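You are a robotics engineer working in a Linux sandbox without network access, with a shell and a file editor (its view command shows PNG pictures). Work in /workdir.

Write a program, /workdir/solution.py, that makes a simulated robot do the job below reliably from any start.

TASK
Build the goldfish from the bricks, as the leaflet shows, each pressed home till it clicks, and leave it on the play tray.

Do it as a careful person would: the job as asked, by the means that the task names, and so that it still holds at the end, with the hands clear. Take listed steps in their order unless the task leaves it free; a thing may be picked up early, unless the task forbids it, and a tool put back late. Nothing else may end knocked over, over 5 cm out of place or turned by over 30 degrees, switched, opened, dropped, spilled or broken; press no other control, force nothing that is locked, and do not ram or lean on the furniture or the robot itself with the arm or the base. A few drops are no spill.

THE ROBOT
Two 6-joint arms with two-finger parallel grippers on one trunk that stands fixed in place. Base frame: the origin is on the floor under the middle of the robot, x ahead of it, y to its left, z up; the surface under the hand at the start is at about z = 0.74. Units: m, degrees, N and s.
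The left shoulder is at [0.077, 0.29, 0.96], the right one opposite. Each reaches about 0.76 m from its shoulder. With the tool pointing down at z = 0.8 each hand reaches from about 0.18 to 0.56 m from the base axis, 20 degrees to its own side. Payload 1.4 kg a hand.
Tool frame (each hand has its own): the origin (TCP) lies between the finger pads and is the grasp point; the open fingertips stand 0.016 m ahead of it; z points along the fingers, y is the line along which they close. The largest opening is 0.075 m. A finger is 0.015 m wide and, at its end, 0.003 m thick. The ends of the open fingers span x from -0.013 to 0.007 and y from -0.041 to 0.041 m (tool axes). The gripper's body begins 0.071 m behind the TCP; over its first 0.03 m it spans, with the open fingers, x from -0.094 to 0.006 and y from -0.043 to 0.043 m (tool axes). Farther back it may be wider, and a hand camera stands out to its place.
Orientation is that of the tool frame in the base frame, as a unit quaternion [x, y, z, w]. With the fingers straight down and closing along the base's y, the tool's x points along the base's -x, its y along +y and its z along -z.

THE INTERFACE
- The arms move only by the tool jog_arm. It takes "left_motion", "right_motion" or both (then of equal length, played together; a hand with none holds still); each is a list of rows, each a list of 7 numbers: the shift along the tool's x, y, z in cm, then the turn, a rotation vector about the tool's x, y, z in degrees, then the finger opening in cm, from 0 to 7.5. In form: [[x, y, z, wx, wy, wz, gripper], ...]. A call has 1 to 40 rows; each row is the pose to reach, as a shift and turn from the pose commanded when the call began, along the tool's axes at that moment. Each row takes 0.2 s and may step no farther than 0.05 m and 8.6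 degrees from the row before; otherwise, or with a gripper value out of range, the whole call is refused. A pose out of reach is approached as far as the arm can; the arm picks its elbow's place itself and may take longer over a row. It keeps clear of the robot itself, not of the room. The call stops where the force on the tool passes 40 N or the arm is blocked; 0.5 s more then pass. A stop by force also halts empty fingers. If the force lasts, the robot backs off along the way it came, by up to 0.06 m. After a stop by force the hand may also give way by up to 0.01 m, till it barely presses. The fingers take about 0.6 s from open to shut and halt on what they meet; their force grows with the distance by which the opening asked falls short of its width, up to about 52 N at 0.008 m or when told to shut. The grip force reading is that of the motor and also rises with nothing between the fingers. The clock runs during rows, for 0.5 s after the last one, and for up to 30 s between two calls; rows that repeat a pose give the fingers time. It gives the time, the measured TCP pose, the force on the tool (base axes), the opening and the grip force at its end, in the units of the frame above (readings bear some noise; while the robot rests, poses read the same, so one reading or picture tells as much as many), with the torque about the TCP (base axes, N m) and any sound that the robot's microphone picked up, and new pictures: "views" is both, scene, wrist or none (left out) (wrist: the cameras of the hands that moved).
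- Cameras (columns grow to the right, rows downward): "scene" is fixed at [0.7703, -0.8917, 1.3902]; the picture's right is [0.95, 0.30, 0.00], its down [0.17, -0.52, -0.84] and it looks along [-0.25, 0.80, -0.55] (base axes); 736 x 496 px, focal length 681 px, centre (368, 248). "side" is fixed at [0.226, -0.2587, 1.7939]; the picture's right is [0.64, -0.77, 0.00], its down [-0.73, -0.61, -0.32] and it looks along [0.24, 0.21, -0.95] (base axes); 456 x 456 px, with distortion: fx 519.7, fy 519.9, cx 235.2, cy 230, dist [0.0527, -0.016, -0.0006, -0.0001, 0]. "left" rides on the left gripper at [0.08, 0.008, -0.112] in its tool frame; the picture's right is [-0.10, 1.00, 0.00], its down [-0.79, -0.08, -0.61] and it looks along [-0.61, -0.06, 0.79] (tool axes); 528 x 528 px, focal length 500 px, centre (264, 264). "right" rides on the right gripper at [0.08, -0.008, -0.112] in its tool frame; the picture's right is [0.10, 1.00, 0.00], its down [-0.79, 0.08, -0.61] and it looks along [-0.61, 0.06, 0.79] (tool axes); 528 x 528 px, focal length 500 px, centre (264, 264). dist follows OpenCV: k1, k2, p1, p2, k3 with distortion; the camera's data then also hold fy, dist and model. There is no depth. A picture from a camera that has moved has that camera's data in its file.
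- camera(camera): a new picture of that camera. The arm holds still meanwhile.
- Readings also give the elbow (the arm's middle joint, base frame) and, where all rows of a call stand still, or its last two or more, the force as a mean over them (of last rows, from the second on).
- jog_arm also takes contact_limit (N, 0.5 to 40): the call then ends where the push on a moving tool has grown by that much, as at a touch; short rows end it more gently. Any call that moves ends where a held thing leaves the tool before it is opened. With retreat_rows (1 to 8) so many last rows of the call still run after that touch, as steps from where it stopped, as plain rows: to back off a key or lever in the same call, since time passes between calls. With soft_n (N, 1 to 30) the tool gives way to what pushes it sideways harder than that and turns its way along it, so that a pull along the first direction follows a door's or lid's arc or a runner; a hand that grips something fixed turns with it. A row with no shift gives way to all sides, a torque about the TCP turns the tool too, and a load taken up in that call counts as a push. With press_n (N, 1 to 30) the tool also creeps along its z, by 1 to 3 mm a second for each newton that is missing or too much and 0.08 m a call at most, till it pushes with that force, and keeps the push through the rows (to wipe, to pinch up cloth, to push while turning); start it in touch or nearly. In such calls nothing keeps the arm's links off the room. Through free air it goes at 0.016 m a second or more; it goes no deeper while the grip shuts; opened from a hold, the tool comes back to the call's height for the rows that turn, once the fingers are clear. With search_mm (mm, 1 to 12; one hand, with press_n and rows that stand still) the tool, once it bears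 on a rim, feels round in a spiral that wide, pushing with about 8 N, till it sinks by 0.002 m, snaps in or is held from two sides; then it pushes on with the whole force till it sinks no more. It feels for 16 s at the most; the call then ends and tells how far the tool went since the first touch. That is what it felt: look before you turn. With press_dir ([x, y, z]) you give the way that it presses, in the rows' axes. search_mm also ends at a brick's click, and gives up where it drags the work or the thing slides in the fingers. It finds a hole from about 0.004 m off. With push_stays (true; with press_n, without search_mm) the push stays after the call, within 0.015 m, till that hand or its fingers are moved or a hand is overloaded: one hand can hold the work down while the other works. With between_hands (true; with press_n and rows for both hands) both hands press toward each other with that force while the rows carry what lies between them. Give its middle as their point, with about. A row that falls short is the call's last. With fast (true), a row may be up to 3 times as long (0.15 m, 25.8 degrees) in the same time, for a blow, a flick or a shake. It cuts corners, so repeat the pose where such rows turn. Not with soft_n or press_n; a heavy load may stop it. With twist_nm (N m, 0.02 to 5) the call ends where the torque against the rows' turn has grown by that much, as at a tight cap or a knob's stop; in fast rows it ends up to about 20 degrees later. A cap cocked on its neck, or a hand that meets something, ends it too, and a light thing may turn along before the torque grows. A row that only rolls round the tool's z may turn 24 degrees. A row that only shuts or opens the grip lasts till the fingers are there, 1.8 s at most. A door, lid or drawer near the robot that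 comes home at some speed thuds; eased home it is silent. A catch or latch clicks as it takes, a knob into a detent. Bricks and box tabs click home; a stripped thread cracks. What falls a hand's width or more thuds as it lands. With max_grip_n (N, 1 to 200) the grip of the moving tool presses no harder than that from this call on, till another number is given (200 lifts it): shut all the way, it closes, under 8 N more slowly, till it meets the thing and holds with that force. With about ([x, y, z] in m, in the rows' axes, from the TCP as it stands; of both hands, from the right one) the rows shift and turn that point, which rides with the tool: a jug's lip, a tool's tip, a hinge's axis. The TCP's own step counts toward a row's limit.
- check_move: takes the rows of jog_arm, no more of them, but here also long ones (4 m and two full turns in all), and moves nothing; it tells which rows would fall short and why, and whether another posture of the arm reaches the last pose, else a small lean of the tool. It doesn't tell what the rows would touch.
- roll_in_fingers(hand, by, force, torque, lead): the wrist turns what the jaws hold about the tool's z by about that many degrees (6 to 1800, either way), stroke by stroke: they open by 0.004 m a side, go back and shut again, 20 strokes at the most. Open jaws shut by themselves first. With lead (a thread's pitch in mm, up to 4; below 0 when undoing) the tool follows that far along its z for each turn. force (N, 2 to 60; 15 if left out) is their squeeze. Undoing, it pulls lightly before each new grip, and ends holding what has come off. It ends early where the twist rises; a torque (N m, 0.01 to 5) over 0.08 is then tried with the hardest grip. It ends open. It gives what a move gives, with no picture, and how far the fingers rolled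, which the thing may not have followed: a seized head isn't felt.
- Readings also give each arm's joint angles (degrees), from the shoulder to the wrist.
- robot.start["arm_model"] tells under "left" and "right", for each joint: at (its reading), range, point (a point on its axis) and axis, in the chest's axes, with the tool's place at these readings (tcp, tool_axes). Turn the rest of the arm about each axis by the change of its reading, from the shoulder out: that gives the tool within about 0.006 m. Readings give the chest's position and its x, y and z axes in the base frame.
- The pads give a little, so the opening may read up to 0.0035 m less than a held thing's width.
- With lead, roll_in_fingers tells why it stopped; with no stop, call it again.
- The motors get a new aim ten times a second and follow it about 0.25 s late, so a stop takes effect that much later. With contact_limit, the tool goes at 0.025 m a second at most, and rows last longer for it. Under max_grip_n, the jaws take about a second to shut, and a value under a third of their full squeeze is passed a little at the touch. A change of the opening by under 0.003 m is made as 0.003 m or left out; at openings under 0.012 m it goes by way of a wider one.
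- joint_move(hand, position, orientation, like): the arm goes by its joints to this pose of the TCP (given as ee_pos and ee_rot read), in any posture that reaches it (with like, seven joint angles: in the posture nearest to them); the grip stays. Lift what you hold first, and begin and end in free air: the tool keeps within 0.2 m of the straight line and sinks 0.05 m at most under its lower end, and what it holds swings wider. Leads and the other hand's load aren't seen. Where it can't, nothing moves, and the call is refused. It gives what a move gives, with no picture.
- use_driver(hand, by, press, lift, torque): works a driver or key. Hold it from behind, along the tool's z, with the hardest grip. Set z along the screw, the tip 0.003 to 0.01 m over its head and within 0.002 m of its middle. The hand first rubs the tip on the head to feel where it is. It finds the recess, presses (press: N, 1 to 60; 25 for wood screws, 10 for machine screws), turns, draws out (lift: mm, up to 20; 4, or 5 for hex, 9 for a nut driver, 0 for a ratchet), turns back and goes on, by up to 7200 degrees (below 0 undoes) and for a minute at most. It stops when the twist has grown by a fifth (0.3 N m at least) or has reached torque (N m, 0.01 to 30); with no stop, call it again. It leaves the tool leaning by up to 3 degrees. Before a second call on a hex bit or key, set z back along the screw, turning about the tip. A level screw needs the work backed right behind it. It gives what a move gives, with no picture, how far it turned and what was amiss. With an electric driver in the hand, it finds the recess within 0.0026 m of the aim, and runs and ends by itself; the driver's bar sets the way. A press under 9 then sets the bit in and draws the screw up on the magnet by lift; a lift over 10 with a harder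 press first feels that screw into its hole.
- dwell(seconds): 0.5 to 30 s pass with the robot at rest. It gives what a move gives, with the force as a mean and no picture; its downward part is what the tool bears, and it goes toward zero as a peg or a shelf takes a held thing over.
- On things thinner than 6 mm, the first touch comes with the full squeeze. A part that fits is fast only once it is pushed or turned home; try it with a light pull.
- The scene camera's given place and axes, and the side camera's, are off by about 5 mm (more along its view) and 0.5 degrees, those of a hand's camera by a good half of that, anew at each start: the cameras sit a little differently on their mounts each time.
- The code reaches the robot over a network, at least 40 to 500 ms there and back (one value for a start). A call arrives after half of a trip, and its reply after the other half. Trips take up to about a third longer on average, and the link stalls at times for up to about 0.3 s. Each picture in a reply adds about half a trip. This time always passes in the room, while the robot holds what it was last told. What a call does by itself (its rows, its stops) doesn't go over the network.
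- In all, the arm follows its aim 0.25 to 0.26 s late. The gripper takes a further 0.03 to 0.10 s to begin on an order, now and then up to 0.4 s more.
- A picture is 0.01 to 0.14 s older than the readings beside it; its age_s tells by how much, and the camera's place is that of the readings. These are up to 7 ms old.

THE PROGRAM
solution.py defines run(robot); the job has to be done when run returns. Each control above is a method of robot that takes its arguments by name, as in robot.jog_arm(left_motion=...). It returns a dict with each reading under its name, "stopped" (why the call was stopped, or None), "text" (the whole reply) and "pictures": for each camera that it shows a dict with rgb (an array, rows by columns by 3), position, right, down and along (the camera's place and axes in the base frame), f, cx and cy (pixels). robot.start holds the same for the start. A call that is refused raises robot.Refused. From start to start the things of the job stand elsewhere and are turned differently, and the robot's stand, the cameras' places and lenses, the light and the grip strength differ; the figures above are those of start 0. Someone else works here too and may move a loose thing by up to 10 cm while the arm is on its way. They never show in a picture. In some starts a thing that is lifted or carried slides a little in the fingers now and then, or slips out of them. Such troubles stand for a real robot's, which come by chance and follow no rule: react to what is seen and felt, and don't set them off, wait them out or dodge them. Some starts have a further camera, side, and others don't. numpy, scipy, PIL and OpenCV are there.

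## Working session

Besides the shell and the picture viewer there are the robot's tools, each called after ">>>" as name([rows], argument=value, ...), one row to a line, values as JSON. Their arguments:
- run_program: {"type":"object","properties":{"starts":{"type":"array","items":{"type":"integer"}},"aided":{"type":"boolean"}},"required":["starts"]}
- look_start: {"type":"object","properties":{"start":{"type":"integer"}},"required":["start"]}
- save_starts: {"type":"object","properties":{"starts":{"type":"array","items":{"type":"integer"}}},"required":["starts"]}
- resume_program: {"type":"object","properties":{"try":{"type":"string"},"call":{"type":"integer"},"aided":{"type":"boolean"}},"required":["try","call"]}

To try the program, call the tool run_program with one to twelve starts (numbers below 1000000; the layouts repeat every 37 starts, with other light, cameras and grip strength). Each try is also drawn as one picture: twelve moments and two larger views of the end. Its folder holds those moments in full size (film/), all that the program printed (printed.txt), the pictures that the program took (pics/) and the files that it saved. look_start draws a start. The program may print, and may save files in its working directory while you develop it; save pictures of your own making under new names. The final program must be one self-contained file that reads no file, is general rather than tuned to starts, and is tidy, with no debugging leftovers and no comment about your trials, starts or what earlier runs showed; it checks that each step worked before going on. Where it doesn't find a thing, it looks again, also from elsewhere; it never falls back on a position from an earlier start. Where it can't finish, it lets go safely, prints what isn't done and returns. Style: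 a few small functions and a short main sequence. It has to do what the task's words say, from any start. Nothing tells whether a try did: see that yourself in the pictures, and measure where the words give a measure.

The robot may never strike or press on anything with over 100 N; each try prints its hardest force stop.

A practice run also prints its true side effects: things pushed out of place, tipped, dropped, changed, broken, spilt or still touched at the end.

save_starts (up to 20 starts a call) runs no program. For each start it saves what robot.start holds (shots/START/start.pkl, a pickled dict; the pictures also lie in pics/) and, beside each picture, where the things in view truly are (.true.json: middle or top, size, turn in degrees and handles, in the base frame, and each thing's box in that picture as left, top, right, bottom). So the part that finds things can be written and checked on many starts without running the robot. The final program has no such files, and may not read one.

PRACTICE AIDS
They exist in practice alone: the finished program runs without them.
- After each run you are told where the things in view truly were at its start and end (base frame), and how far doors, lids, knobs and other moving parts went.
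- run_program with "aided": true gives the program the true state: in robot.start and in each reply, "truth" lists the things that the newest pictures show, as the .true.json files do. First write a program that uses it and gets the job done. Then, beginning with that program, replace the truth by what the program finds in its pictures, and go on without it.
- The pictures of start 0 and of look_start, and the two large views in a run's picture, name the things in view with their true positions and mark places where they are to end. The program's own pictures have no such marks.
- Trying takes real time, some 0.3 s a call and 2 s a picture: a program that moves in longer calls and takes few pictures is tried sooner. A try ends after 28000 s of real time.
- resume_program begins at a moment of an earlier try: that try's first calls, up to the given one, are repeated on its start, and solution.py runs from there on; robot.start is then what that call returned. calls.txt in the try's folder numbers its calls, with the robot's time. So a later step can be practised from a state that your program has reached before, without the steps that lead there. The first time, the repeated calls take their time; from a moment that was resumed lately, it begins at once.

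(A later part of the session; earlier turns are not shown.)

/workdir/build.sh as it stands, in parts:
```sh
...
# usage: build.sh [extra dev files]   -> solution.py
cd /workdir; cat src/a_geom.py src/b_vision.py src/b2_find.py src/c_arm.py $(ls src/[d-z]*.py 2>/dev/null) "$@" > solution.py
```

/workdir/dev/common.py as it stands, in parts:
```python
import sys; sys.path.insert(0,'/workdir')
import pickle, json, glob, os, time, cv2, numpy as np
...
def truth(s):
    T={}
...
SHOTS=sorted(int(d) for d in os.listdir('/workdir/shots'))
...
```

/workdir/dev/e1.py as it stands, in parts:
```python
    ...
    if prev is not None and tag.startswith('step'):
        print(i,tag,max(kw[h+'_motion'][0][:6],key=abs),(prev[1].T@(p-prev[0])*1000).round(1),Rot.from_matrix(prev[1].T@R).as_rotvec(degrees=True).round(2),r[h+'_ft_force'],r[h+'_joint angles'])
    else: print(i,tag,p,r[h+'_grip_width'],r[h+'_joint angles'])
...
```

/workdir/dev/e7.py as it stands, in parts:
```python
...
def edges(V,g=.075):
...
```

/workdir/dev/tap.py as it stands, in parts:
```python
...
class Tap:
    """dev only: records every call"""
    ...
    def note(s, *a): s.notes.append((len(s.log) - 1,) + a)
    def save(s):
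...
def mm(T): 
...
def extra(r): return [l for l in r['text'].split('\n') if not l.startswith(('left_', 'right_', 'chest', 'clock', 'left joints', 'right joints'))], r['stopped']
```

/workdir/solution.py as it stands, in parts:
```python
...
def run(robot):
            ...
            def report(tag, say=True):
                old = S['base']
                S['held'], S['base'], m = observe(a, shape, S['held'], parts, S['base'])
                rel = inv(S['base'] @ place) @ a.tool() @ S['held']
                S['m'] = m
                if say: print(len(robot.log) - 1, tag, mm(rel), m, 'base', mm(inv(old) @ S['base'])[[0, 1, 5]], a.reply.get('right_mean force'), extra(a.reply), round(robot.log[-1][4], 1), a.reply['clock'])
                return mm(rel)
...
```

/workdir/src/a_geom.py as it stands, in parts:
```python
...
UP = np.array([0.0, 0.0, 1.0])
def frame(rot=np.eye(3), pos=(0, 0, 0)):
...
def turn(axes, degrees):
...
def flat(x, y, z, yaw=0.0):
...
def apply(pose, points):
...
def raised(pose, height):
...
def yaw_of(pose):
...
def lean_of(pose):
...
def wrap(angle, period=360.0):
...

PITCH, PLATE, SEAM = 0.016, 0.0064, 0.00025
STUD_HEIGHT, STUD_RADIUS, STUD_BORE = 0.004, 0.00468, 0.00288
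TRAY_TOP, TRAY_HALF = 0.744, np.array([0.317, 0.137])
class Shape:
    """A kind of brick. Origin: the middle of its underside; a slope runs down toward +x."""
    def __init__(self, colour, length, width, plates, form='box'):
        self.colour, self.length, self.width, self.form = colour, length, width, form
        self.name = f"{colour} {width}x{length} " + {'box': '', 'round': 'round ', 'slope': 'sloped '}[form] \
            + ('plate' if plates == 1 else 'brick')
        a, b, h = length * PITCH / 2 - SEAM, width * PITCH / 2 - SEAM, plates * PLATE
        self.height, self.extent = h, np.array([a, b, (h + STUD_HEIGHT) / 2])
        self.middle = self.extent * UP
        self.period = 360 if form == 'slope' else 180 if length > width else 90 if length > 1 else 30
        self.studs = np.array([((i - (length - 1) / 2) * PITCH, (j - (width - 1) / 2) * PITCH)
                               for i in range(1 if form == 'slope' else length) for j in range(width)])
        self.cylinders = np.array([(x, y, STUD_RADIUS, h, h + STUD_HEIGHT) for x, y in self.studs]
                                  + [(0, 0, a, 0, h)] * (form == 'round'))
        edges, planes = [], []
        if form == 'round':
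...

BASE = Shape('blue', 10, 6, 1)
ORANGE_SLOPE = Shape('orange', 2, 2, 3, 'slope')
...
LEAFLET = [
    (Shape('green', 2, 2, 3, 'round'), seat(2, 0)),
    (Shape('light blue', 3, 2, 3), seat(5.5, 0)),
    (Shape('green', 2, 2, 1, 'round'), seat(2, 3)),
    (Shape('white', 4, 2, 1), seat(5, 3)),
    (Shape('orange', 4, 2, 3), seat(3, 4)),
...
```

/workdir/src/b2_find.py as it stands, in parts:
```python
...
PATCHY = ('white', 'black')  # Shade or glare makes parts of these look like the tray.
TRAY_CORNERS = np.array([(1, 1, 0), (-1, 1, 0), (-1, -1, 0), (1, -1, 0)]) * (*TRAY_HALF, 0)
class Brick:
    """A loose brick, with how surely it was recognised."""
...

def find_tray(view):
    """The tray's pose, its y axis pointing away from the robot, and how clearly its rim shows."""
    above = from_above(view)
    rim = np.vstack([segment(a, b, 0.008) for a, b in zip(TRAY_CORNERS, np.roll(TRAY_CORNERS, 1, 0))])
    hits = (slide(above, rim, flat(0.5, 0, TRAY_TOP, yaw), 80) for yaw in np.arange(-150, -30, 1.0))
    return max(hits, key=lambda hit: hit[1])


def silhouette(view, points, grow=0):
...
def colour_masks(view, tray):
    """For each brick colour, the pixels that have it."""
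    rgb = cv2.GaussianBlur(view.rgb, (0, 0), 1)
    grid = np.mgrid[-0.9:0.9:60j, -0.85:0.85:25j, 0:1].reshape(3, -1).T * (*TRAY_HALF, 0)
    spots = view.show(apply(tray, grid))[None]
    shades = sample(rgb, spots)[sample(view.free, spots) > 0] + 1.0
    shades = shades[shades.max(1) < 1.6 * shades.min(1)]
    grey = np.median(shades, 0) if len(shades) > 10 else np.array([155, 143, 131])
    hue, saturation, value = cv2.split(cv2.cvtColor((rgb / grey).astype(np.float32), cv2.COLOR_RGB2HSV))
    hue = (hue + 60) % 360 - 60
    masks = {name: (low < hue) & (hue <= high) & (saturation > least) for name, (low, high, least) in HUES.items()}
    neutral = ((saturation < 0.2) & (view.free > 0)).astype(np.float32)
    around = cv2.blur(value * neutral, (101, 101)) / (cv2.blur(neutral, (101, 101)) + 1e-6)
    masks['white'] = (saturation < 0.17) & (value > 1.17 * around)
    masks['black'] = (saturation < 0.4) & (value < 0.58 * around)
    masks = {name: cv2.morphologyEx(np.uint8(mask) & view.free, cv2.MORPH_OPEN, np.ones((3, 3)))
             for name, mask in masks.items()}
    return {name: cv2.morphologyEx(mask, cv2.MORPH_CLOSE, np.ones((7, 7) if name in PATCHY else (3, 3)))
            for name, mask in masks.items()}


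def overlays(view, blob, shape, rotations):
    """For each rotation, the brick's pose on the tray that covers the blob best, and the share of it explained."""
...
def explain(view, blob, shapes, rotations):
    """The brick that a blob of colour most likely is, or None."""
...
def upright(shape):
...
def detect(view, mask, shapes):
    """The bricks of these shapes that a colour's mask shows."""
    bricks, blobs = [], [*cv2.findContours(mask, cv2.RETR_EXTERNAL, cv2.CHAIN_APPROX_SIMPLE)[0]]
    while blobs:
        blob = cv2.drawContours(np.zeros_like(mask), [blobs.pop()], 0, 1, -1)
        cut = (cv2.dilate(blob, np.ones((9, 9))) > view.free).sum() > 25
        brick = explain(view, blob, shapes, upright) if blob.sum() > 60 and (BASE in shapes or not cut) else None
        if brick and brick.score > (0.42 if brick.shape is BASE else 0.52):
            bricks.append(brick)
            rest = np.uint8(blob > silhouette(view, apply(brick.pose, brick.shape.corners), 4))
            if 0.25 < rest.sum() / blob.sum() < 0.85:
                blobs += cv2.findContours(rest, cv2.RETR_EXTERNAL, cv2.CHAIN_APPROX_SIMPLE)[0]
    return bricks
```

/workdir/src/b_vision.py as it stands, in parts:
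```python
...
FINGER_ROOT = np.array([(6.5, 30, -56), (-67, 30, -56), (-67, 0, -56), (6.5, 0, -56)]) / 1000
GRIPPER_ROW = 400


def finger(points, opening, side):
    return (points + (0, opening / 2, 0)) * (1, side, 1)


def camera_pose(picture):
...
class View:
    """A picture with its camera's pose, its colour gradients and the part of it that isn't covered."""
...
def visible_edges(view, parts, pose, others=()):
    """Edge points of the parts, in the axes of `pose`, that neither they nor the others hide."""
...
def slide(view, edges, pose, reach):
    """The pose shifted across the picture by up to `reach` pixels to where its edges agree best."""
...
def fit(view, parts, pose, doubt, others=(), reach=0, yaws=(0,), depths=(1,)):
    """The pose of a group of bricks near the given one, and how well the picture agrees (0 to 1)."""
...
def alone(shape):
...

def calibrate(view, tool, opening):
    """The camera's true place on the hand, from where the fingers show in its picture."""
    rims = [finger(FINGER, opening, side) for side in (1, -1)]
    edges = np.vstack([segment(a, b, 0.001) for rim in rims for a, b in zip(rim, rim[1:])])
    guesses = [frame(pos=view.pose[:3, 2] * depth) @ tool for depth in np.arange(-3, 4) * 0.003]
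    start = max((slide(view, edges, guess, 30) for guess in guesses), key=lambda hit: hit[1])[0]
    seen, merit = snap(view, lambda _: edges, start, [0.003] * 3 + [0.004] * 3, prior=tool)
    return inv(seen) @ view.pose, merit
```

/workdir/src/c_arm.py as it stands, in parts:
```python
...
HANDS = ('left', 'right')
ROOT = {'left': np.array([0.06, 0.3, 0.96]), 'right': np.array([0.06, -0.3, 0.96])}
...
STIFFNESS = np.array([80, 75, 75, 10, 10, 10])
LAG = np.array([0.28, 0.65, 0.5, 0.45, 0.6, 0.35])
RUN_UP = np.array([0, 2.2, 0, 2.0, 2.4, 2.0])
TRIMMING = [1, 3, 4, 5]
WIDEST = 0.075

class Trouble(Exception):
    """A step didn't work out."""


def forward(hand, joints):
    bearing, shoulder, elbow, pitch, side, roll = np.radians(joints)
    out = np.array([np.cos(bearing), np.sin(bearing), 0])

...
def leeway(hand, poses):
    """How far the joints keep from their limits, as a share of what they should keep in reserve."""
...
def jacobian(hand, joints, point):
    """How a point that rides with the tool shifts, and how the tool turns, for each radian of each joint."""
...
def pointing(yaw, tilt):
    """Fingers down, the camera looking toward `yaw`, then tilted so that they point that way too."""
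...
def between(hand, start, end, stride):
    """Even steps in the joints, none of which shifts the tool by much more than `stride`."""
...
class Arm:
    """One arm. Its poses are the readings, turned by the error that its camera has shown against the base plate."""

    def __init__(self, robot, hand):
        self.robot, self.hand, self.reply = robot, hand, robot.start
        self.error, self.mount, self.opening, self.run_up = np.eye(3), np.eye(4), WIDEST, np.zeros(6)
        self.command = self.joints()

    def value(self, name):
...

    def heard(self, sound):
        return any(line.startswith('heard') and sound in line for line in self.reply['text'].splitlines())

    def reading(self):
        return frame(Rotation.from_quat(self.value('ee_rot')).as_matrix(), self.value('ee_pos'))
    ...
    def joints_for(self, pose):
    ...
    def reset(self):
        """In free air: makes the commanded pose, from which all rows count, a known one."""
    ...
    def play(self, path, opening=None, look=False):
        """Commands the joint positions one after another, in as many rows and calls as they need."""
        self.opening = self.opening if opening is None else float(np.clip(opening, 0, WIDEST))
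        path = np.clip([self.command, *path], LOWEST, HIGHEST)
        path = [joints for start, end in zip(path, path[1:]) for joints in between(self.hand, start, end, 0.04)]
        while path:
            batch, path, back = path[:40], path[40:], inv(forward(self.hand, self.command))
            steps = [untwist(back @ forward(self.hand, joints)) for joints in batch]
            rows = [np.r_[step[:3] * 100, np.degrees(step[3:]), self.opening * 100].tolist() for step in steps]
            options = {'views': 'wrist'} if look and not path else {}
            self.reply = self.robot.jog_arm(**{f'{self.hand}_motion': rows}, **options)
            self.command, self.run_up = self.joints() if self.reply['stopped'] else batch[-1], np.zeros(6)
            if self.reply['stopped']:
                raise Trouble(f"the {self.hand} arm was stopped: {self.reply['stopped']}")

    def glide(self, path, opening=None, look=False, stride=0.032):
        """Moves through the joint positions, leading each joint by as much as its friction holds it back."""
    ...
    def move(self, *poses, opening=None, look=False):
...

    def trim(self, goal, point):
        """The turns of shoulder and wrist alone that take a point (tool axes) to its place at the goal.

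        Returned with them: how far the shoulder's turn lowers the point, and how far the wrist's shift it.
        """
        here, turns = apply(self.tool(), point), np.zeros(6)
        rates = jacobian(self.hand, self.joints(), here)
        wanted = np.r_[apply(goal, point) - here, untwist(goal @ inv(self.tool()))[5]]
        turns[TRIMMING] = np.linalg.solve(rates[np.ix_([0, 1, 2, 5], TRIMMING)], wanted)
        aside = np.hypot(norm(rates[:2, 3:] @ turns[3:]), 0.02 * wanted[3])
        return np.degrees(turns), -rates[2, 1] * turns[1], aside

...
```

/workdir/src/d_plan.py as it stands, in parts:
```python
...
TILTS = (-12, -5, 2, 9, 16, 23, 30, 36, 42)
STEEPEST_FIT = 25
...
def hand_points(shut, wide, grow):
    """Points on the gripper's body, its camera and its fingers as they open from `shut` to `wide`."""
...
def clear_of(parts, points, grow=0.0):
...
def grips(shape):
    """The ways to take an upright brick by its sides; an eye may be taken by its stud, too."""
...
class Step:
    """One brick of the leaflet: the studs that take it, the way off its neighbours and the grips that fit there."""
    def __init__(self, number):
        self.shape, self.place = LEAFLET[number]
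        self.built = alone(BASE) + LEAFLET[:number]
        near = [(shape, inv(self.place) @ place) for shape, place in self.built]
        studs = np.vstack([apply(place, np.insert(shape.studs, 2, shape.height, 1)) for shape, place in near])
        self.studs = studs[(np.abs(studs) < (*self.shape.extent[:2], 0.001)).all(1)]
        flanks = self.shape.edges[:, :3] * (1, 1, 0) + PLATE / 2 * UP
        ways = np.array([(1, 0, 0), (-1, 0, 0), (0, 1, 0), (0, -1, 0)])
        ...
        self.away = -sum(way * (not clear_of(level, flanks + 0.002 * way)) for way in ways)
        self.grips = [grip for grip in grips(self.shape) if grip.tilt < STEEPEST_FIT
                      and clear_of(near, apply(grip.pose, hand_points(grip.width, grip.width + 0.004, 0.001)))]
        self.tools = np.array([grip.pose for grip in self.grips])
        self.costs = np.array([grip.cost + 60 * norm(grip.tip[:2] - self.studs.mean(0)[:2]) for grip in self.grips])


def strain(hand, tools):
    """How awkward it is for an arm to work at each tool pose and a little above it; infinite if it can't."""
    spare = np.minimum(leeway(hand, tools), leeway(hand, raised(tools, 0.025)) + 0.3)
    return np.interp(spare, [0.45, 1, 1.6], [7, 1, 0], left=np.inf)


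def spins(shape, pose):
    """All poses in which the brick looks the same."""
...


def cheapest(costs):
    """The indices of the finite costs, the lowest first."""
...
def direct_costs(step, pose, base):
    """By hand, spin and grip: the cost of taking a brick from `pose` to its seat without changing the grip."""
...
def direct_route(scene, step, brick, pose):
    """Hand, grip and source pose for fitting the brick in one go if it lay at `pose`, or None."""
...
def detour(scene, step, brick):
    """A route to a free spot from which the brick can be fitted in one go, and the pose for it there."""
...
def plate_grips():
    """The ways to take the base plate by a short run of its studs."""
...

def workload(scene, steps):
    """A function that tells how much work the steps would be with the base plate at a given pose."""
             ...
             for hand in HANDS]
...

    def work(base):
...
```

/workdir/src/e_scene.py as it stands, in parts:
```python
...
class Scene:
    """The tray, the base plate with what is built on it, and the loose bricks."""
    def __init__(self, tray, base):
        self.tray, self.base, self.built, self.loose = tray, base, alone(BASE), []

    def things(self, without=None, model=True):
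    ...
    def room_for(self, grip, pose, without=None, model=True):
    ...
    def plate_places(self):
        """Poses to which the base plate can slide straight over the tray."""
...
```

```bash
cd /workdir && python - <<'EOF'
import re
s=open('src/a_geom.py').read()
s=s.replace("""        self.height, self.extent = h,""","""        a, b = (FACETED * a, FACETED * b) if form == 'round' else (a, b)
        self.height, self.extent = h,""")
s=s.replace("PITCH, PLATE, SEAM = 0.016, 0.0064, 0.00025","PITCH, PLATE, SEAM, FACETED = 0.016, 0.0064, 0.00025, 0.983")
open('src/a_geom.py','w').write(s)

s=open('src/b2_find.py').read()
s=s.replace("""    around = cv2.blur(value * neutral, (101, 101)) / (cv2.blur(neutral, (101, 101)) + 1e-6)
""","""    window = (int(30 / max(view.pose[2, 3] - TRAY_TOP, 0.1)),) * 2
    around = cv2.blur(value * neutral, window) / (cv2.blur(neutral, window) + 1e-6)
""")
s=s.replace("""        brick = explain(view, blob, shapes, upright) if blob.sum() > 60 and (BASE in shapes or not cut) else None
        if brick and brick.score > (0.42 if brick.shape is BASE else 0.52):
""","""        brick = explain(view, blob, shapes, upright) if blob.sum() > 60 and not cut else None
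        if brick and brick.score > 0.52:
""")
s+='''

def fit_model(view, parts, pose, others=(), wide=False):
    """Like `fit`, for the base plate with its bricks. A wide search also tries the fits that lie a stud farther on."""
    best = fit(view, parts, pose, LOOSE, others, 36 if wide else 22, (-3, 0, 3) if wide else (0,))
    while wide:
        hops = [best[0] @ flat(i * PITCH, j * PITCH, 0) for i, j in product((-1, 0, 1), repeat=2) if i or j]
        hop, _ = max((slide(view, visible_edges(view, parts, hop, others), hop, 2) for hop in hops), key=merit_of)
        hop = fit(view, parts, hop, LOOSE, others)
        best, wide = max(best, hop, key=merit_of), hop[1] > best[1]
    return best


def find_model(view, tray, parts):
    """The pose of the base plate with these bricks on it, anywhere near the tray, and how well the picture agrees."""
    near = silhouette(view, apply(tray, TRAY_CORNERS * (1.2, 1.4, 1)))
    blue = colour_masks(view, tray)['blue'] & near
    count, labels = cv2.connectedComponents(cv2.dilate(blue, np.ones((15, 15))))
    sizes = np.bincount(labels[blue > 0], minlength=count)
    if sizes.max() < 300:
        return None, 0.0
    points = cv2.findNonZero(blue & (sizes[labels] > 0.2 * sizes.max()))
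    blob = cv2.fillConvexPoly(np.zeros_like(blue), cv2.convexHull(points), 1)
    guesses = sorted(overlays(view, blob, BASE, upright(BASE)), key=lambda guess: -guess[0])[:2]
    return max((fit_model(view, parts, pose, wide=True) for _, guess in guesses
                for pose in spins(BASE, guess)[:len(parts)]), key=merit_of, default=(None, 0.0))
'''
s=s.replace("key=lambda hit: hit[1]","key=merit_of")
open('src/b2_find.py','w').write(s)

s=open('src/b_vision.py').read()
s=s.replace("key=lambda hit: hit[1]","key=merit_of")
s=s.replace("GRIPPER_ROW = 400\n","GRIPPER_ROW = 400\nLOOSE, HELD = [0.01] * 3 + [0.1] * 3, [0.003] * 3 + [0.04] * 3\n\n\ndef merit_of(hit):\n    return hit[1]\n")
open('src/b_vision.py','w').write(s.rstrip()+'\n')

s=open('src/d_plan.py').read()
m=re.search(r'def spins.*?\n\n\n',s,re.S); s=s.replace(m.group(0),'')
open('src/d_plan.py','w').write(s)
g=open('src/a_geom.py').read(); g=g.replace("BASE = Shape(", m.group(0)+"BASE = Shape(",1); open('src/a_geom.py','w').write(g)

s=open('src/c_arm.py').read()
s=s.replace("RUN_UP = np.array([0, 2.2, 0, 2.0, 2.4, 2.0])\nTRIMMING = [1, 3, 4, 5]\n","RUN_UP = np.array([0, 2.2, 0, 2.0, 2.4, 2.0])\n")
s=s.replace("""        self.error, self.mount, self.opening, self.run_up = np.eye(3), np.eye(4), WIDEST, np.zeros(6)
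""","""        self.error, self.mount, self.levelled = np.eye(3), np.eye(4), False
        self.opening, self.load, self.sounds = WIDEST, None, ''
""")
s=s.replace("""    def heard(self, sound):
        return any(line.startswith('heard') and sound in line for line in self.reply['text'].splitlines())

""","")
s=s.replace("""            self.command, self.run_up = self.joints() if self.reply['stopped'] else batch[-1], np.zeros(6)
""","""            self.command = self.joints() if self.reply['stopped'] else batch[-1]
            self.sounds += ' '.join(line for line in self.reply['text'].splitlines() if line.startswith('heard'))
""")
s=s[:s.index("    def trim(")]+'''    def grip(self, opening, look=False):
        self.play([self.joints()] * 4, opening, look)

    def axes(self):
        """As rows: outward in the plane of the arm, across that plane, and up."""
        return turn('z', self.joints()[0]).T

    def rates(self, point):
        """How a point shifts (m) and the tool turns (degrees) in these axes, for each degree of each joint."""
        shift, spin = np.split(jacobian(self.hand, self.joints(), point), 2)
        return np.vstack([np.radians(self.axes() @ shift), self.axes() @ spin])

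    def nudge(self, turns, sides):
        """Turns joints by less than they stick: each backs off to the given side and comes in with a run-up."""
        sides = sides * (turns != 0)
        goal = self.joints() + turns - sides * LAG
        self.play([goal + share * sides * RUN_UP for share in (1, 0.7, 0.3, 0, 0)], look=True)

    def bear(self, point, shift, force):
        """Shifts a point within the plane of the arm and then pushes there; both are given as (outward, up)."""
        rates, turns = self.rates(point), np.zeros(6)
        turns[1:4] = np.linalg.solve(rates[[0, 2, 4], 1:4], [*shift, 0])
        there = self.joints() + turns
        push = np.degrees(np.degrees(force @ rates[[0, 2]]) / STIFFNESS)
        if shift[1]:
            there += LAG * np.clip(turns / 0.3, -1, 1)
            path = [*np.linspace(self.command, there, 4)[1:], there + push / 2]
        else:
            path = np.linspace(self.command, there + push, 5)[1:-1]
        self.play([*path, there + push, there + push], look=True)

    def press(self, pose, point, force):
        """Holds the tool to a pose while it pushes straight down at a point."""
        goal = self.joints_for(pose) - np.degrees(np.degrees(force * self.rates(point)[2]) / STIFFNESS)
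        self.play([*np.linspace(self.command, goal, 5)[1:], goal], look=True)

    def relax(self):
        self.play(np.linspace(self.command, self.joints(), 3)[1:])
'''
open('src/c_arm.py','w').write(s)
EOF
cat > src/f_job.py <<'EOF'


# ---------------------------------------------------------------- moving about and looking around

SURE = 0.42


class Job:
    """The robot's two arms, of which one works at a time, and what they know of the table."""

    def __init__(self, robot):
        self.robot, self.arms = robot, {hand: Arm(robot, hand) for hand in HANDS}
        self.steps = [Step(number) for number in range(len(LEAFLET))]
        self.scene, self.arm, self.looks = None, None, 0

    def left_to_do(self):
        return self.steps[len(self.scene.built) - 1 if self.scene else 0:]

    def use(self, hand):
        if self.arm not in (None, self.arms[hand]):
            travel(self.scene, self.arm, resting(self.arm.hand), look=False)
        self.arm = self.arms[hand]
        return self.arm

    def overview(self):
        return View(self.robot.camera(camera='scene')['pictures']['scene'])


def resting(hand):
    bearing = 50 if hand == 'left' else -50
    return frame(pointing(bearing, 0), ROOT[hand] + turn('z', bearing) @ (0.23, 0, 0))


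def travel(scene, arm, goal, opening=None, look=True):
    """Takes the hand up, across and down to the goal, no higher than what stands in the way demands."""
    start, points = arm.tool(), hand_points(0.0, WIDEST, 0.0)
    if arm.load:
        points = np.vstack([points, apply(arm.load.pose, arm.load.shape.edges[::3, :3])])
    for level in np.arange(min(start[2, 3], goal[2, 3]), 1.0, 0.012).tolist() + [1.0]:
        way = [arm.joints_for(raised(pose, max(level - pose[2, 3], 0))) for pose in (start, goal)]
        if all(scene.clear(apply(arm.tool(joints), points), grow=0.011) for joints in between(arm.hand, *way, 0.014)):
            break
    path = [joints for joints, pose in zip(way, (start, goal)) if level > pose[2, 3] + 0.002]
    arm.glide(path + [arm.joints_for(goal)], opening, look)
    if np.abs(arm.command - arm.joints()).max() > 4:
        arm.reset()
        raise Trouble(f"the {arm.hand} arm didn't get where it was sent")


def overlook(job, spot, hands=HANDS, distance=0.33, swing=0.0):
    """A hand camera's view down on a spot of the table."""
    options = []
    for hand, aside, tilt in product(hands, (-30, 0, 30), TILTS):
        mount, offset = job.arms[hand].mount, spot - ROOT[hand]
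        axes = pointing(np.degrees(np.arctan2(offset[1], offset[0])) + swing + aside, tilt)
        pose = frame(axes, spot - axes @ apply(mount, distance * np.array([0, -0.2, 0.98])))
        cost = abs(aside) / 60 + abs(tilt + 8) / 20 + 20 * max(0.6 - leeway(hand, pose), 0) \
            + 0.8 * (job.arms[hand] is not job.arm) + 8 * max(abs(offset[1]) - 0.35, 0)
        options.append((cost, hand, pose))
    _, hand, pose = min(options, key=lambda option: option[0])
    travel(job.scene, job.use(hand), pose, None if job.arms[hand].load else WIDEST)
    return job.arm.view()


def locate_model(job, hand):
    """Finds the base plate with this hand's camera, helped by the fixed one, and levels the arm on it."""
    scene, arm = job.scene, job.arms[hand]
    for attempt, swing in enumerate((0, 0, 35, -35, 0)):
        if attempt:
            pose, merit = find_model(job.overview(), scene.tray, scene.built)
            scene.place_model(pose if merit > 0.25 else scene.base)
        view = overlook(job, scene.base[:3, 3], [hand], 0.27 + 0.03 * attempt, swing)
        pose, merit = find_model(view, scene.tray, scene.built)
        if merit > SURE:
            known = yaw_of(pose) + wrap(yaw_of(scene.base) - yaw_of(pose), 180)
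            unmoved = not arm.levelled and abs(known - yaw_of(pose)) < 7
            scene.place_model(arm.level(pose, known if unmoved else None))
            arm.levelled = True
            return view
    raise Trouble("the base plate isn't to be seen")


def note_bricks(job, view):
    """Adds the loose bricks that a picture shows to what is known."""
    scene, wanted = job.scene, [step.shape for step in job.left_to_do()]
    masks = colour_masks(view, scene.tray)
    for shape, place in scene.built[1:]:
        masks[shape.colour] &= 1 - silhouette(view, apply(scene.base @ place, shape.edges[:, :3]), 10)
    seen = [brick for colour, mask in masks.items()
            for brick in detect(view, mask, [shape for shape in dict.fromkeys(wanted) if shape.colour == colour])]
    scene.merge([brick for brick in seen if scene.within_reach(brick.pose[:3, 3])], wanted)


def survey(job, near=None):
    """Looks over the tray, from elsewhere each round, until all bricks that are still to be fitted are found."""
    scene = job.scene
    for across in (-0.02, 0.04, -0.12, 0.0):
        swing, job.looks = (0, 25, -25, 50, -50)[job.looks % 5], job.looks + 1
        spots = list(apply(scene.tray, np.array([(along, across, 0) for along in (-0.24, -0.13, 0, 0.13, 0.24)])))
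        spots.sort(key=lambda spot: norm(spot - (ROOT[job.arm.hand] if near is None else near)))
        for spot in spots:
            note_bricks(job, overlook(job, spot, swing=swing))
            sure = sum(brick.score > 0.66 or spot is spots[-1] for brick in scene.loose)
            if sure == len(job.left_to_do()):
                return


def prepare(job):
    """Finds the cameras' places on the hands, the tray and the base plate, and levels both arms."""
    for arm in job.arms.values():
        first = calibrate(View(job.robot.start['pictures'][arm.hand]), arm.reading(), arm.width())
        arm.reset()
        arm.glide([arm.joints_for(resting(arm.hand))], WIDEST, look=True)
        second = calibrate(View(arm.reply['pictures'][arm.hand]), arm.reading(), arm.width())
        arm.mount = max(first, second, key=merit_of)[0]
    for _ in range(4):
        view = job.overview()
        tray, clear = find_tray(view)
        base, merit = find_model(view, tray, alone(BASE))
        if clear > 0.35 and merit > 0.2:
            break
    else:
        raise Trouble("the tray with the base plate isn't to be seen")
    job.scene = Scene(tray, on_table(base))
    for hand in HANDS:
        locate_model(job, hand)
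    shift = (job.scene.base - base)[:3, 3] * (1, 1, 0)
    job.scene.tray = frame(pos=shift * (norm(shift) < 0.03)) @ tray
EOF
cat > src/g_handle.py <<'EOF'


# ---------------------------------------------------------------- taking and putting down

def see_brick(scene, view, shape, pose, wide):
    """Where a loose brick lies that is expected near a pose."""
    search = dict(reach=55, yaws=(-8, -4, 0, 4, 8), depths=(0.96, 1, 1.04)) if wide else dict(reach=20)
    pose, merit = fit(view, alone(shape), pose, [0.01, 0.01, 0.005, 0.03, 0.03, 0.15], **search)
    inside = (silhouette(view, apply(pose, shape.corners)) & view.free) > 0
    share = colour_masks(view, scene.tray)[shape.colour][inside].sum() / max(inside.sum(), 1)
    if merit < 0.36 or share < (0.15 if shape.colour in PATCHY else 0.6):
        raise Missing(f"the {shape.name} isn't where it was")
    return pose


def see_load(arm, view):
    """Measures how the held brick sits in the fingers; it may have slid or turned there."""
    load = arm.load
    if arm.width() < 0.004:
        raise Trouble(f"the {load.shape.name} slipped out of the fingers")
    pose, merit = fit(view, alone(load.shape), arm.tool() @ load.pose, HELD, reach=12)
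    if merit < 0.85 * load.score:
        guesses = [arm.tool() @ frame(turn('y', angle)) @ load.pose for angle in range(-24, 25, 8)]
        pose, merit = max([(pose, merit)] + [fit(view, alone(load.shape), guess, LOOSE, reach=35, depths=(0.96, 1, 1.04))
                                             for guess in guesses], key=merit_of)
    if merit < 0.3:
        raise Trouble(f"the {load.shape.name} isn't seen in the fingers")
    load.pose, load.score = inv(arm.tool()) @ pose, merit
    return pose


def see_model(scene, view, others=(), wide=False):
    pose, merit = fit_model(view, scene.built, scene.base, others, wide)
    if merit < 0.85 * scene.merit and not wide:
        pose, merit = fit_model(view, scene.built, scene.base, others, True)
    if merit < 0.36:
        raise Trouble("the base plate isn't where it was")
    scene.base, scene.merit = pose, merit
    return pose


def straddle(scene, arm, grip, pose, see, good):
    """Brings the open fingers round a thing, again if they don't stand well; returns its pose."""
    travel(scene, arm, raised(pose @ grip.pose, 0.04), grip.wide)
    pose, bias = see(arm.view(), pose, True), np.zeros(3)
    for attempt in range(6):
        goal = frame(pos=bias) @ squared(pose) @ grip.pose
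        arm.move(*[raised(arm.tool(), 0.025)] * (attempt > 0), raised(goal, 0.022), goal, look=True)
        pose = see(arm.view(), pose, False)
        miss = (pose @ grip.pose - arm.tool())[:3, 3]
        slack = 0.0015 + 0.0004 * attempt
        if norm(miss[:2]) < 2 * slack and -slack < miss[2] < 0.004 and (good(inv(pose) @ arm.tool()) or attempt > 3):
            return pose
        bias = np.clip(bias + 0.6 * miss, -0.004, 0.004)
    raise Trouble("the fingers didn't get round the brick")


def take(job, brick, route, good=lambda tool: True):
    """Picks a loose brick up. `good` tells whether a tool pose, in the brick's axes, will do."""
    scene, (hand, grip, source) = job.scene, route
    arm = job.use(hand)
    try:
        brick.pose = straddle(scene, arm, grip, source,
                              lambda view, pose, wide: see_brick(scene, view, brick.shape, pose, wide), good)
    finally:
        scene.loose.remove(brick)
    arm.grip(0)
    if not -0.004 < arm.width() - grip.width < 0.002:
        raise Trouble(f"the {brick.shape.name} wasn't gripped squarely")
    arm.load = Brick(brick.shape, inv(arm.tool()) @ brick.pose, 0.55)
    arm.glide([arm.joints_for(raised(arm.tool(), 0.03))], look=True)
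    see_load(arm, arm.view())
    return arm


def let_go(scene, arm):
    """Opens the fingers as far as there is room and lifts the hand clear."""
    width, tool = arm.width(), arm.tool()
    near = [(shape, pose) for shape, pose in scene.things() if shape is not BASE]
    room = [gap for gap in (0.014, 0.009)
            if clear_of(near, apply(tool, hand_points(width + 0.005, width + gap, 0.0)))]
    arm.load = None
    arm.grip(width + max(room + [0.005]))
    arm.move(raised(arm.tool(), 0.035), look=True)


def put_down(scene, arm, pose):
    """Sets the held brick down on the tray at this pose."""
    shape = arm.load.shape
    travel(scene, arm, raised(pose @ inv(arm.load.pose), 0.03))
    see_load(arm, arm.view())
    arm.move(raised(pose @ inv(arm.load.pose), -0.004))
    brick = Brick(shape, arm.tool() @ arm.load.pose)
    let_go(scene, arm)
    brick.pose = on_table(see_brick(scene, arm.view(), shape, brick.pose, False))
    scene.loose.append(brick)
    return brick


def shift_plate(job):
    """Slides the base plate over the tray if the arms can work on it much better elsewhere."""
    scene, work = job.scene, workload(job.scene, job.left_to_do())
    turns = 2 if len(scene.built) == 1 else 1
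    scene.base = min(spins(BASE, scene.base)[:turns], key=work)
    now = work(scene.base)
    places = sorted(((min(map(work, spins(BASE, pose)[:turns])) + 60 * norm((pose - scene.base)[:2, 3]), pose)
                     for pose in scene.plate_places()), key=lambda place: place[0])
    for cost, target in places[:30]:
        route = cost < now - 4 and plate_route(scene, target)
        if route:
            break
    else:
        return
    arm = job.use(route[0])
    straddle(scene, arm, route[1], scene.base, lambda view, _, wide: see_model(scene, view, wide=wide), lambda _: True)
    arm.grip(0)
    held = inv(arm.tool()) @ scene.base
    way = [flat(*(scene.base + share * (target - scene.base))[:3, 3],
                yaw_of(scene.base) + share * wrap(yaw_of(target) - yaw_of(scene.base))) for share in (0, 0.5, 1)]
    arm.move(*[raised(pose, 0.004) @ inv(held) for pose in way], raised(target, -0.003) @ inv(held))
    scene.base = arm.tool() @ held
    arm.grip(arm.width() + 0.005)
    arm.move(raised(arm.tool(), 0.035), look=True)
    see_model(scene, arm.view(), wide=True)
    scene.base = min(spins(BASE, scene.base)[:turns], key=work)
EOF
cat > src/h_seat.py <<'EOF'


# ---------------------------------------------------------------- seating a brick

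class Seating:
    """Brings the held brick onto its studs.

    The arm is exact only across its own plane. So the brick is lined up that way in the air, set on the studs
    a little short of its seat, and drawn along the plane until it sinks in.
    """

    def __init__(self, scene, arm, step):
        self.scene, self.arm, self.step = scene, arm, step
        self.centre, self.depth, self.aim = step.studs.mean(0), 0.0006, 0.0
        self.span = norm(step.studs - self.centre, axis=1).max()
        self.over = step.shape.height * bool(step.away.any()) + 0.018
        travel(scene, arm, self.tool_at(self.over * UP))
        self.look(wide=True)
        self.away = (scene.base @ step.place)[:3, :3] @ step.away
        self.side = 1 if arm.axes()[0] @ self.away > 0 else -1

    def tool_at(self, shift):
        return frame(pos=shift) @ self.scene.base @ self.step.place @ inv(self.arm.load.pose)

    def look(self, wide=False):
        """Measures the brick against its seat: outward, across, up, the turn, and the gap at its lowest stud."""
        view = self.arm.view()
        brick = see_load(self.arm, view)
        seat = see_model(self.scene, view, [(self.step.shape, brick)], wide) @ self.step.place
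        self.ray = (brick - view.pose)[:3, 3] / norm((brick - view.pose)[:3, 3])
        brick = frame(pos=self.depth * self.ray) @ brick
        self.point, self.lean = apply(brick, self.centre), lean_of(inv(seat) @ brick)
        self.out, self.across, self.up = self.arm.axes() @ (self.point - apply(seat, self.centre)) - (0, self.aim, 0)
        self.turned = yaw_of(inv(seat) @ brick)
        self.gap = apply(inv(seat) @ brick, self.step.studs)[:, 2].min()

    def come_near(self):
        shift = 0.003 * self.away + 0.002 * self.side * self.arm.axes()[0]
        self.arm.move(self.tool_at(shift + (self.over - 0.004) * UP), self.tool_at(shift + 0.01 * UP), look=True)
        self.look()

    def line_up(self):
        """In the air, nudges shoulder and wrist joints, each only if what it mainly governs is off."""
        for count in range(9):
            errors = np.array([self.up - 0.009, self.out - 0.0025 * self.side, self.across, self.turned])
            fine = 0.0002 + 0.00002 * count
            off = np.abs(errors) > (0.004, 0.0025 if self.step.away.any() else 0.006, fine,
                                    np.degrees(fine / (self.span + 1e-6)))
            off[0] &= errors[0] < 0
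            if not off.any():
                return True
            rates, joints, turns = self.arm.rates(self.point), np.array([1, 3, 4, 5])[off], np.zeros(6)
            turns[joints] = np.linalg.solve(rates[np.ix_(np.array([2, 0, 1, 5])[off], joints)], -errors[off])
            sides = np.where(self.arm.axes() @ self.away @ rates[:3] > 0, 1, -1)
            sides[1] = -1
            self.arm.nudge(turns, sides)
            self.look()
        return False

    def draw_in(self):
        """Sets the brick on the studs and draws it over its seat; tells whether it seems to have sunk in."""
        self.arm.bear(self.point, (0.0018 * self.side - self.out, STUD_HEIGHT - 0.001 - self.up), (0, -3.5))
        self.look()
        way, pull, passes = -self.side, 0.9, 0
        for _ in range(8):
            rest = self.gap - STUD_HEIGHT
            if abs(self.out) > 0.0011 and abs(rest) < 0.0012:
                # Resting on the studs, its height is known, which tells how far off it truly is from the camera.
                self.depth -= rest / self.ray[2]
                self.look()
            elif np.hypot(self.out, self.across) < 0.0011 and rest < -0.0004:
                return True
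            passes, way = passes + (way * self.out > 0.0007), -way if way * self.out > 0.0007 else way
            if abs(self.across) > 0.0006 or rest > 0.0022 or passes > 2:
                return False
            before = self.out
            self.arm.bear(self.point, (0.0003 * way - self.out, 0), (way * pull, -4))
            self.look()
            pull += 0.45 * (abs(self.out - before) < max(0.0004, abs(before) / 2))
        return abs(self.out) < 0.0008

    def press_home(self):
        self.arm.sounds = ''
        least = 9 + 2.2 * len(self.step.studs)
        for force in (least, min(1.4 * least, 32), min(1.9 * least, 34)):
            self.arm.press(self.tool_at(0 * UP), self.point, force)
            self.look()
            if 'click' in self.arm.sounds and self.up < 0.0012:
                return True
            if self.gap > STUD_HEIGHT - 0.0003:
                return False
        return self.up < 0.0006

    def finish(self):
        for self.aim in (0, 0, 0.0004, -0.0004, 0, 0.0008, -0.0008):
            self.come_near()
            home = self.line_up() and self.draw_in() and self.press_home()
            self.arm.relax()
            if home:
                return
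            self.arm.move(raised(self.arm.tool(), self.over - self.up), look=True)
            self.look()
        raise Trouble(f"the {self.step.shape.name} didn't go onto its studs")
EOF
cat > src/z_main.py <<'EOF'


# ---------------------------------------------------------------- the job

def fetch(job, step):
    """Picks up the step's brick with a grip that suits its seat, moving it elsewhere first if need be."""
    scene = job.scene
    bricks = [brick for brick in scene.loose if brick.shape is step.shape]
    if not bricks:
        raise Missing(f"no loose {step.shape.name} is to be seen")
    brick = min(bricks, key=lambda brick: direct_costs(step, brick.pose, scene.base).min())
    for _ in range(3):
        route = direct_route(scene, step, brick, brick.pose)
        if route:
            return take(job, brick, route, lambda tool: step.suits(tool, route[1].width))
        route, stop = detour(scene, step, brick)
        brick = put_down(scene, take(job, brick, route), stop)
    raise Trouble(f"the {step.shape.name} can't be brought to its seat")


def add_brick(job, step):
    scene = job.scene
    arm = fetch(job, step)
    Seating(scene, arm, step).finish()
    scene.built.append((step.shape, step.place))
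    let_go(scene, arm)
    see_model(scene, arm.view())


def run(robot):
    job = Job(robot)
    prepare(job)
    survey(job)
    shift_plate(job)
    for step in job.steps:
        add_brick(job, step)
    travel(job.scene, job.arm, resting(job.arm.hand), look=False)
EOF
python - <<'EOF'
s=open('/workdir/src/c_arm.py').read()
s=s.replace('''    """A step didn't work out."""
''','''    """A step didn't work out."""


class Missing(Trouble):
    """A loose brick isn't where it should be."""
''')
open('/workdir/src/c_arm.py','w').write(s)
s=open('/workdir/src/a_geom.py').read()
s=s.replace("def spins(",'''def squared(pose):
    return flat(*pose[:3, 3], yaw_of(pose))


def on_table(pose):
    return flat(*pose[:2, 3], TRAY_TOP, yaw_of(pose))


def spins(''')
open('/workdir/src/a_geom.py','w').write(s)
s=open('/workdir/src/d_plan.py').read()
s=s.replace("""        self.built = alone(BASE) + LEAFLET[:number]
        near = [(shape, inv(self.place) @ place) for shape, place in self.built]
""","""        self.near = near = [(shape, inv(self.place) @ place) for shape, place in alone(BASE) + LEAFLET[:number]]
""")
s=s.replace("""        self.grips = [grip for grip in grips(self.shape) if grip.tilt < STEEPEST_FIT
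                      and clear_of(near, apply(grip.pose, hand_points(grip.width, grip.width + 0.004, 0.001)))]
""","""        self.grips = [grip for grip in grips(self.shape)
                      if grip.tilt < STEEPEST_FIT and self.suits(grip.pose, grip.width, 0.001)]
""")
s=s.replace("""

def strain(""",'''
    def suits(self, tool, width, grow=0.0):
        """Whether the hand, at this pose in the brick's axes, keeps off what is built already."""
        return clear_of(self.near, apply(tool, hand_points(width, width + 0.004, grow)))


def strain(''')
s=s.replace("def workload(",'''def plate_route(scene, target):
    """Hand and grip for sliding the base plate to the target, or None."""
    tools, costs = np.array([grip.pose for grip in plate_grips()]), np.array([grip.cost for grip in plate_grips()])
    bricks = [(shape, pose) for shape, pose in scene.things() if shape is not BASE]
    for hand, number in cheapest(np.array([strain(hand, scene.base @ tools) + strain(hand, target @ tools) + costs
                                           for hand in HANDS])):
        grip = plate_grips()[number]
        if clear_of(bricks, apply(scene.base @ grip.pose, hand_points(grip.width, grip.wide, 0.004))) \\
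                and scene.room_for(grip, target, model=False):
            return HANDS[hand], grip
    return None


def workload(''')
open('/workdir/src/d_plan.py','w').write(s)
s=open('/workdir/src/e_scene.py').read()
s=s.replace("""        self.tray, self.base, self.built, self.loose = tray, base, alone(BASE), []
""",'''        self.tray, self.base, self.built, self.loose, self.merit = tray, base, alone(BASE), [], 0.6

    def place_model(self, pose):
        """Notes the base plate's pose; a bare plate keeps the end that was meant for the head."""
        poses = spins(BASE, on_table(pose))[:2 if len(self.built) == 1 else 1]
        self.base = max(poses, key=lambda pose: pose[:3, 0] @ self.base[:3, 0])

    def merge(self, seen, wanted):
        """Keeps, of the known and the newly seen bricks, the surest ones that the wanted shapes allow."""
        bricks, self.loose = sorted(self.loose + seen, key=lambda brick: -brick.score), []
        for brick in bricks:
            middle = apply(brick.pose, brick.shape.middle * (1, 1, 0.5))
            if sum(known.shape is brick.shape for known in self.loose) < wanted.count(brick.shape) \\
                    and clear_of(self.things(), middle[None], 0.006):
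                self.loose.append(brick)

    def within_reach(self, point):
        along, beyond, _ = apply(inv(self.tray), point)
        return abs(along) < TRAY_HALF[0] + 0.12 and -TRAY_HALF[1] - 0.15 < beyond < TRAY_HALF[1] + 0.01
''')
open('/workdir/src/e_scene.py','w').write(s)
s=open('/workdir/src/b2_find.py').read()
s=s.replace("    while blobs:\n","    while blobs and shapes:\n")
open('/workdir/src/b2_find.py','w').write(s)
EOF
cat > dev/trace.py <<'EOF'
import sys as _sys, copy as _copy
_G = globals(); _R = {}
def say(*a): print(len(_R['r'].log) - 1, *a, flush=True)
def _wrap(owner, name, after=None, before=None):
    f = owner[name] if isinstance(owner, dict) else getattr(owner, name)
    def g(*a, **k):
        if before: before(*a, **k)
        try: r = f(*a, **k)
        except Trouble as e:
            if not getattr(e, 'told', 0): e.told = 1; say('TROUBLE in', name, e)
            raise
        if after: after(r, *a, **k)
        return r
    if isinstance(owner, dict): owner[name] = g
    else: setattr(owner, name, g)
def xy(p): return None if p is None else np.r_[p[:3, 3] * 1000, yaw_of(p), lean_of(p)].round(1)
def _state(job):
    sc = job.scene; sh = [s for s, _ in LEAFLET]
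    if sc is None: return None
    return dict(tray=sc.tray, base=sc.base, built=len(sc.built), loose=[(sh.index(b.shape), b.pose, b.score) for b in sc.loose], hand=job.arm and job.arm.hand,
                arms={h: dict(error=a.error, mount=a.mount, command=a.command, opening=a.opening, levelled=a.levelled, load=a.load and (sh.index(a.load.shape), a.load.pose, a.load.score)) for h, a in job.arms.items()})
def _note(tag): _R['r'].note(tag, _state(_R['job']))
_wrap(Job, '__init__', lambda r, job, robot: _R.update(job=job))
_wrap(Arm, 'view', lambda r, a: _note('view'))
_wrap(Arm, 'play', lambda r, a, *x, **k: extra(a.reply)[0] and say('   ', extra(a.reply)[0]))
_wrap(Arm, 'level', lambda r, a, *x: say('level', a.hand, mm(frame(a.error))[3:], xy(r)))
_wrap(_G, 'fit', lambda r, *a, **k: _R.update(merit=round(r[1], 2)))
_wrap(_G, 'calibrate', lambda r, *a: say('mount', mm(r[0]), round(r[1], 2)))
_wrap(_G, 'find_tray', lambda r, *a: say('tray', xy(r[0]), round(r[1], 2)))
_wrap(_G, 'find_model', lambda r, *a: say('find_model', xy(r[0]), round(r[1], 2)))
_wrap(_G, 'note_bricks', lambda r, job, *a, **k: say('noted', job.arm.hand, len(job.scene.loose), 'of', len(job.left_to_do()), [(b.shape.name, round(float(b.score), 2)) for b in job.scene.loose if b.score < .68]))
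_wrap(_G, 'see_brick', lambda r, sc, v, sh, pose, wide: say('  see', sh.name, mm(inv(pose) @ r), _R['merit']))
_wrap(_G, 'see_model'); _wrap(_G, 'see_load'); _wrap(_G, 'travel')
_wrap(_G, 'straddle', lambda r, sc, a, grip, *x: say('  straddled', mm(inv(grip.pose) @ inv(r) @ a.tool())))
_wrap(_G, 'take', lambda a, job, b, route, *x: say('  held', mm(route[1].pose @ a.load.pose), round(a.load.score, 2), a.width()),
      lambda job, b, route, *x: say(' take', b.shape.name, route[0], 'yaw', round(yaw_of(route[1].pose @ flat(0, 0, 0, 90)) - 90), 'tilt', route[1].tilt, 'tip', route[1].tip * 1000, 'at', xy(route[2])))
_wrap(_G, 'put_down', None, lambda sc, a, pose, *x: say(' put_down', xy(pose)))
_wrap(_G, 'shift_plate', lambda r, job: say('plate', xy(job.scene.base)))
_wrap(_G, 'add_brick', lambda r, job, st: say('DONE', len(job.scene.built) - 1, 'merit', round(job.scene.merit, 2), 'clock', job.arm.reply['clock'], 'real', round(time.time() - _R['r'].t0)),
      lambda job, st: (_note('step'), say('STEP', len(job.scene.built), st.shape.name)))
def _look(r, s, *a, **k):
    say('   ', _sys._getframe(2).f_code.co_name[:7].ljust(7), np.array([s.out * 1e3, s.across * 1e3, s.up * 1e3, s.gap * 1e3, s.turned, s.lean]), 'd', round(s.depth * 1e3, 2), 'm', round(s.arm.load.score, 2), round(s.scene.merit, 2), 'F', (s.arm.reply.get(s.arm.hand + '_mean force') or s.arm.value('ft_force'))[2])
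_wrap(Seating, 'look', _look)
_wrap(Seating, 'come_near', None, lambda s: say('  attempt aim', s.aim * 1e3, 'away', s.arm.axes() @ s.away, 'side', s.side, 'q', s.arm.joints().round()))
_run = run
def run(robot):
    robot = _R['r'] = Tap(robot)
    try: _run(robot)
    except Exception: traceback.print_exc(file=_sys.stdout)
    finally: robot.save()
EOF
./build.sh dev/tap.py dev/trace.py && python -c "import solution" && cat > dev/e16.py <<'EOF'
from common import *
from solution import *
R=[]
for s in SHOTS:
    st,T=start(s),truth(s); t0=time.time(); v=View(st['pictures']['scene']); tray,c=find_tray(v); b,m=find_model(v,tray,alone(BASE)); t=T[BASE.name]
    R.append([s,c,m,*((b[:3,3]-[*t['centre'][:2],TRAY_TOP])*1000),wrap(yaw_of(b)-t['yaw'],180),lean_of(b),*((tray[:2,3]-T['play tray']['top'][:2])*1000),wrap(yaw_of(tray)-T['play tray']['yaw'],180),time.time()-t0])
R=np.array(R); print(R[np.argsort(-abs(R[:,6]))[:8]]); print(R.min(0),R.max(0),R.std(0),sep='\n'); print((R[:,3:5]-R[:,8:10]).std(0), abs(R[:,3:5]-R[:,8:10]).max(0))
EOF
cd dev && timeout 500 python e16.py
```

```text
Traceback (most recent call last):
  File "/workdir/dev/e16.py", line 5, in <module>
    st,T=start(s),truth(s); t0=time.time(); v=View(st['pictures']['scene']); tray,c=find_tray(v); b,m=find_model(v,tray,alone(BASE)); t=T[BASE.name]
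                                                                                    ~~~~~~~~~^^^
  File "/workdir/solution.py", line 1375, in g
    if after: after(r, *a, **k)
              ~~~~~^^^^^^^^^^^^
  File "/workdir/solution.py", line 1392, in <lambda>
    _wrap(_G, 'find_tray', lambda r, *a: say('tray', xy(r[0]), round(r[1], 2)))
                                         ~~~^^^^^^^^^^^^^^^^^^^^^^^^^^^^^^^^^^
  File "/workdir/solution.py", line 1366, in say
    def say(*a): print(len(_R['r'].log) - 1, *a, flush=True)
                           ~~^^^^^
KeyError: 'r'
```

```bash
cd /workdir && cat > build.sh <<'EOF'
#!/bin/sh
# usage: build.sh [extra dev files]   -> solution.py ; dev/solution.py is the plain build for offline tests
cd /workdir; cat src/a_geom.py src/b_vision.py src/b2_find.py src/c_arm.py $(ls src/[d-z]*.py 2>/dev/null) > dev/solution.py; cat dev/solution.py "$@" > solution.py
EOF
sed -i "s#sys.path.insert(0,'/workdir')#sys.path.insert(0,'/workdir/dev')#" dev/common.py; ./build.sh dev/tap.py dev/trace.py; cd dev && timeout 550 python e16.py
```

```text
[[ 8.    0.59  0.44  2.84 -0.55 19.15 -0.92  0.46  6.   17.   -1.    0.98]
 [24.    0.7   0.45 -2.13  9.58 -4.58  0.9   6.12 -2.   12.    1.    0.96]
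 [14.    0.71  0.4  -5.78  8.92 -3.71 -0.89  3.79 -7.   10.    0.    0.89]
 [40.    0.55  0.44  9.19  8.33  1.19 -0.86  5.78 12.   13.   -1.    0.91]
 [49.    0.72  0.52  9.74 17.44 -1.25 -0.81  0.95  8.   21.    0.    0.97]
 [28.    0.64  0.4   9.42 -3.59 -6.   -0.69  1.91  8.   -5.    0.    1.01]
 [11.    0.64  0.5  -1.86 -7.02  7.81  0.64  0.8   3.    7.    0.    0.94]
 [ 5.    0.72  0.55 -5.35  0.44 -1.93 -0.61  0.2  -5.   -3.   -1.    1.09]]
[  0.     0.55   0.35 -16.27 -18.72 -12.75  -0.92   0.2  -13.   -27.    -1.     0.87]
[56.    0.73  0.59 11.56 17.44 19.15  0.9   6.12 19.   22.    1.    1.53]
[16.45  0.04  0.05  6.46  7.3   7.77  0.42  1.4   6.85 11.04  0.68  0.1 ]
[3.82 7.55] [10.03 20.96]
```

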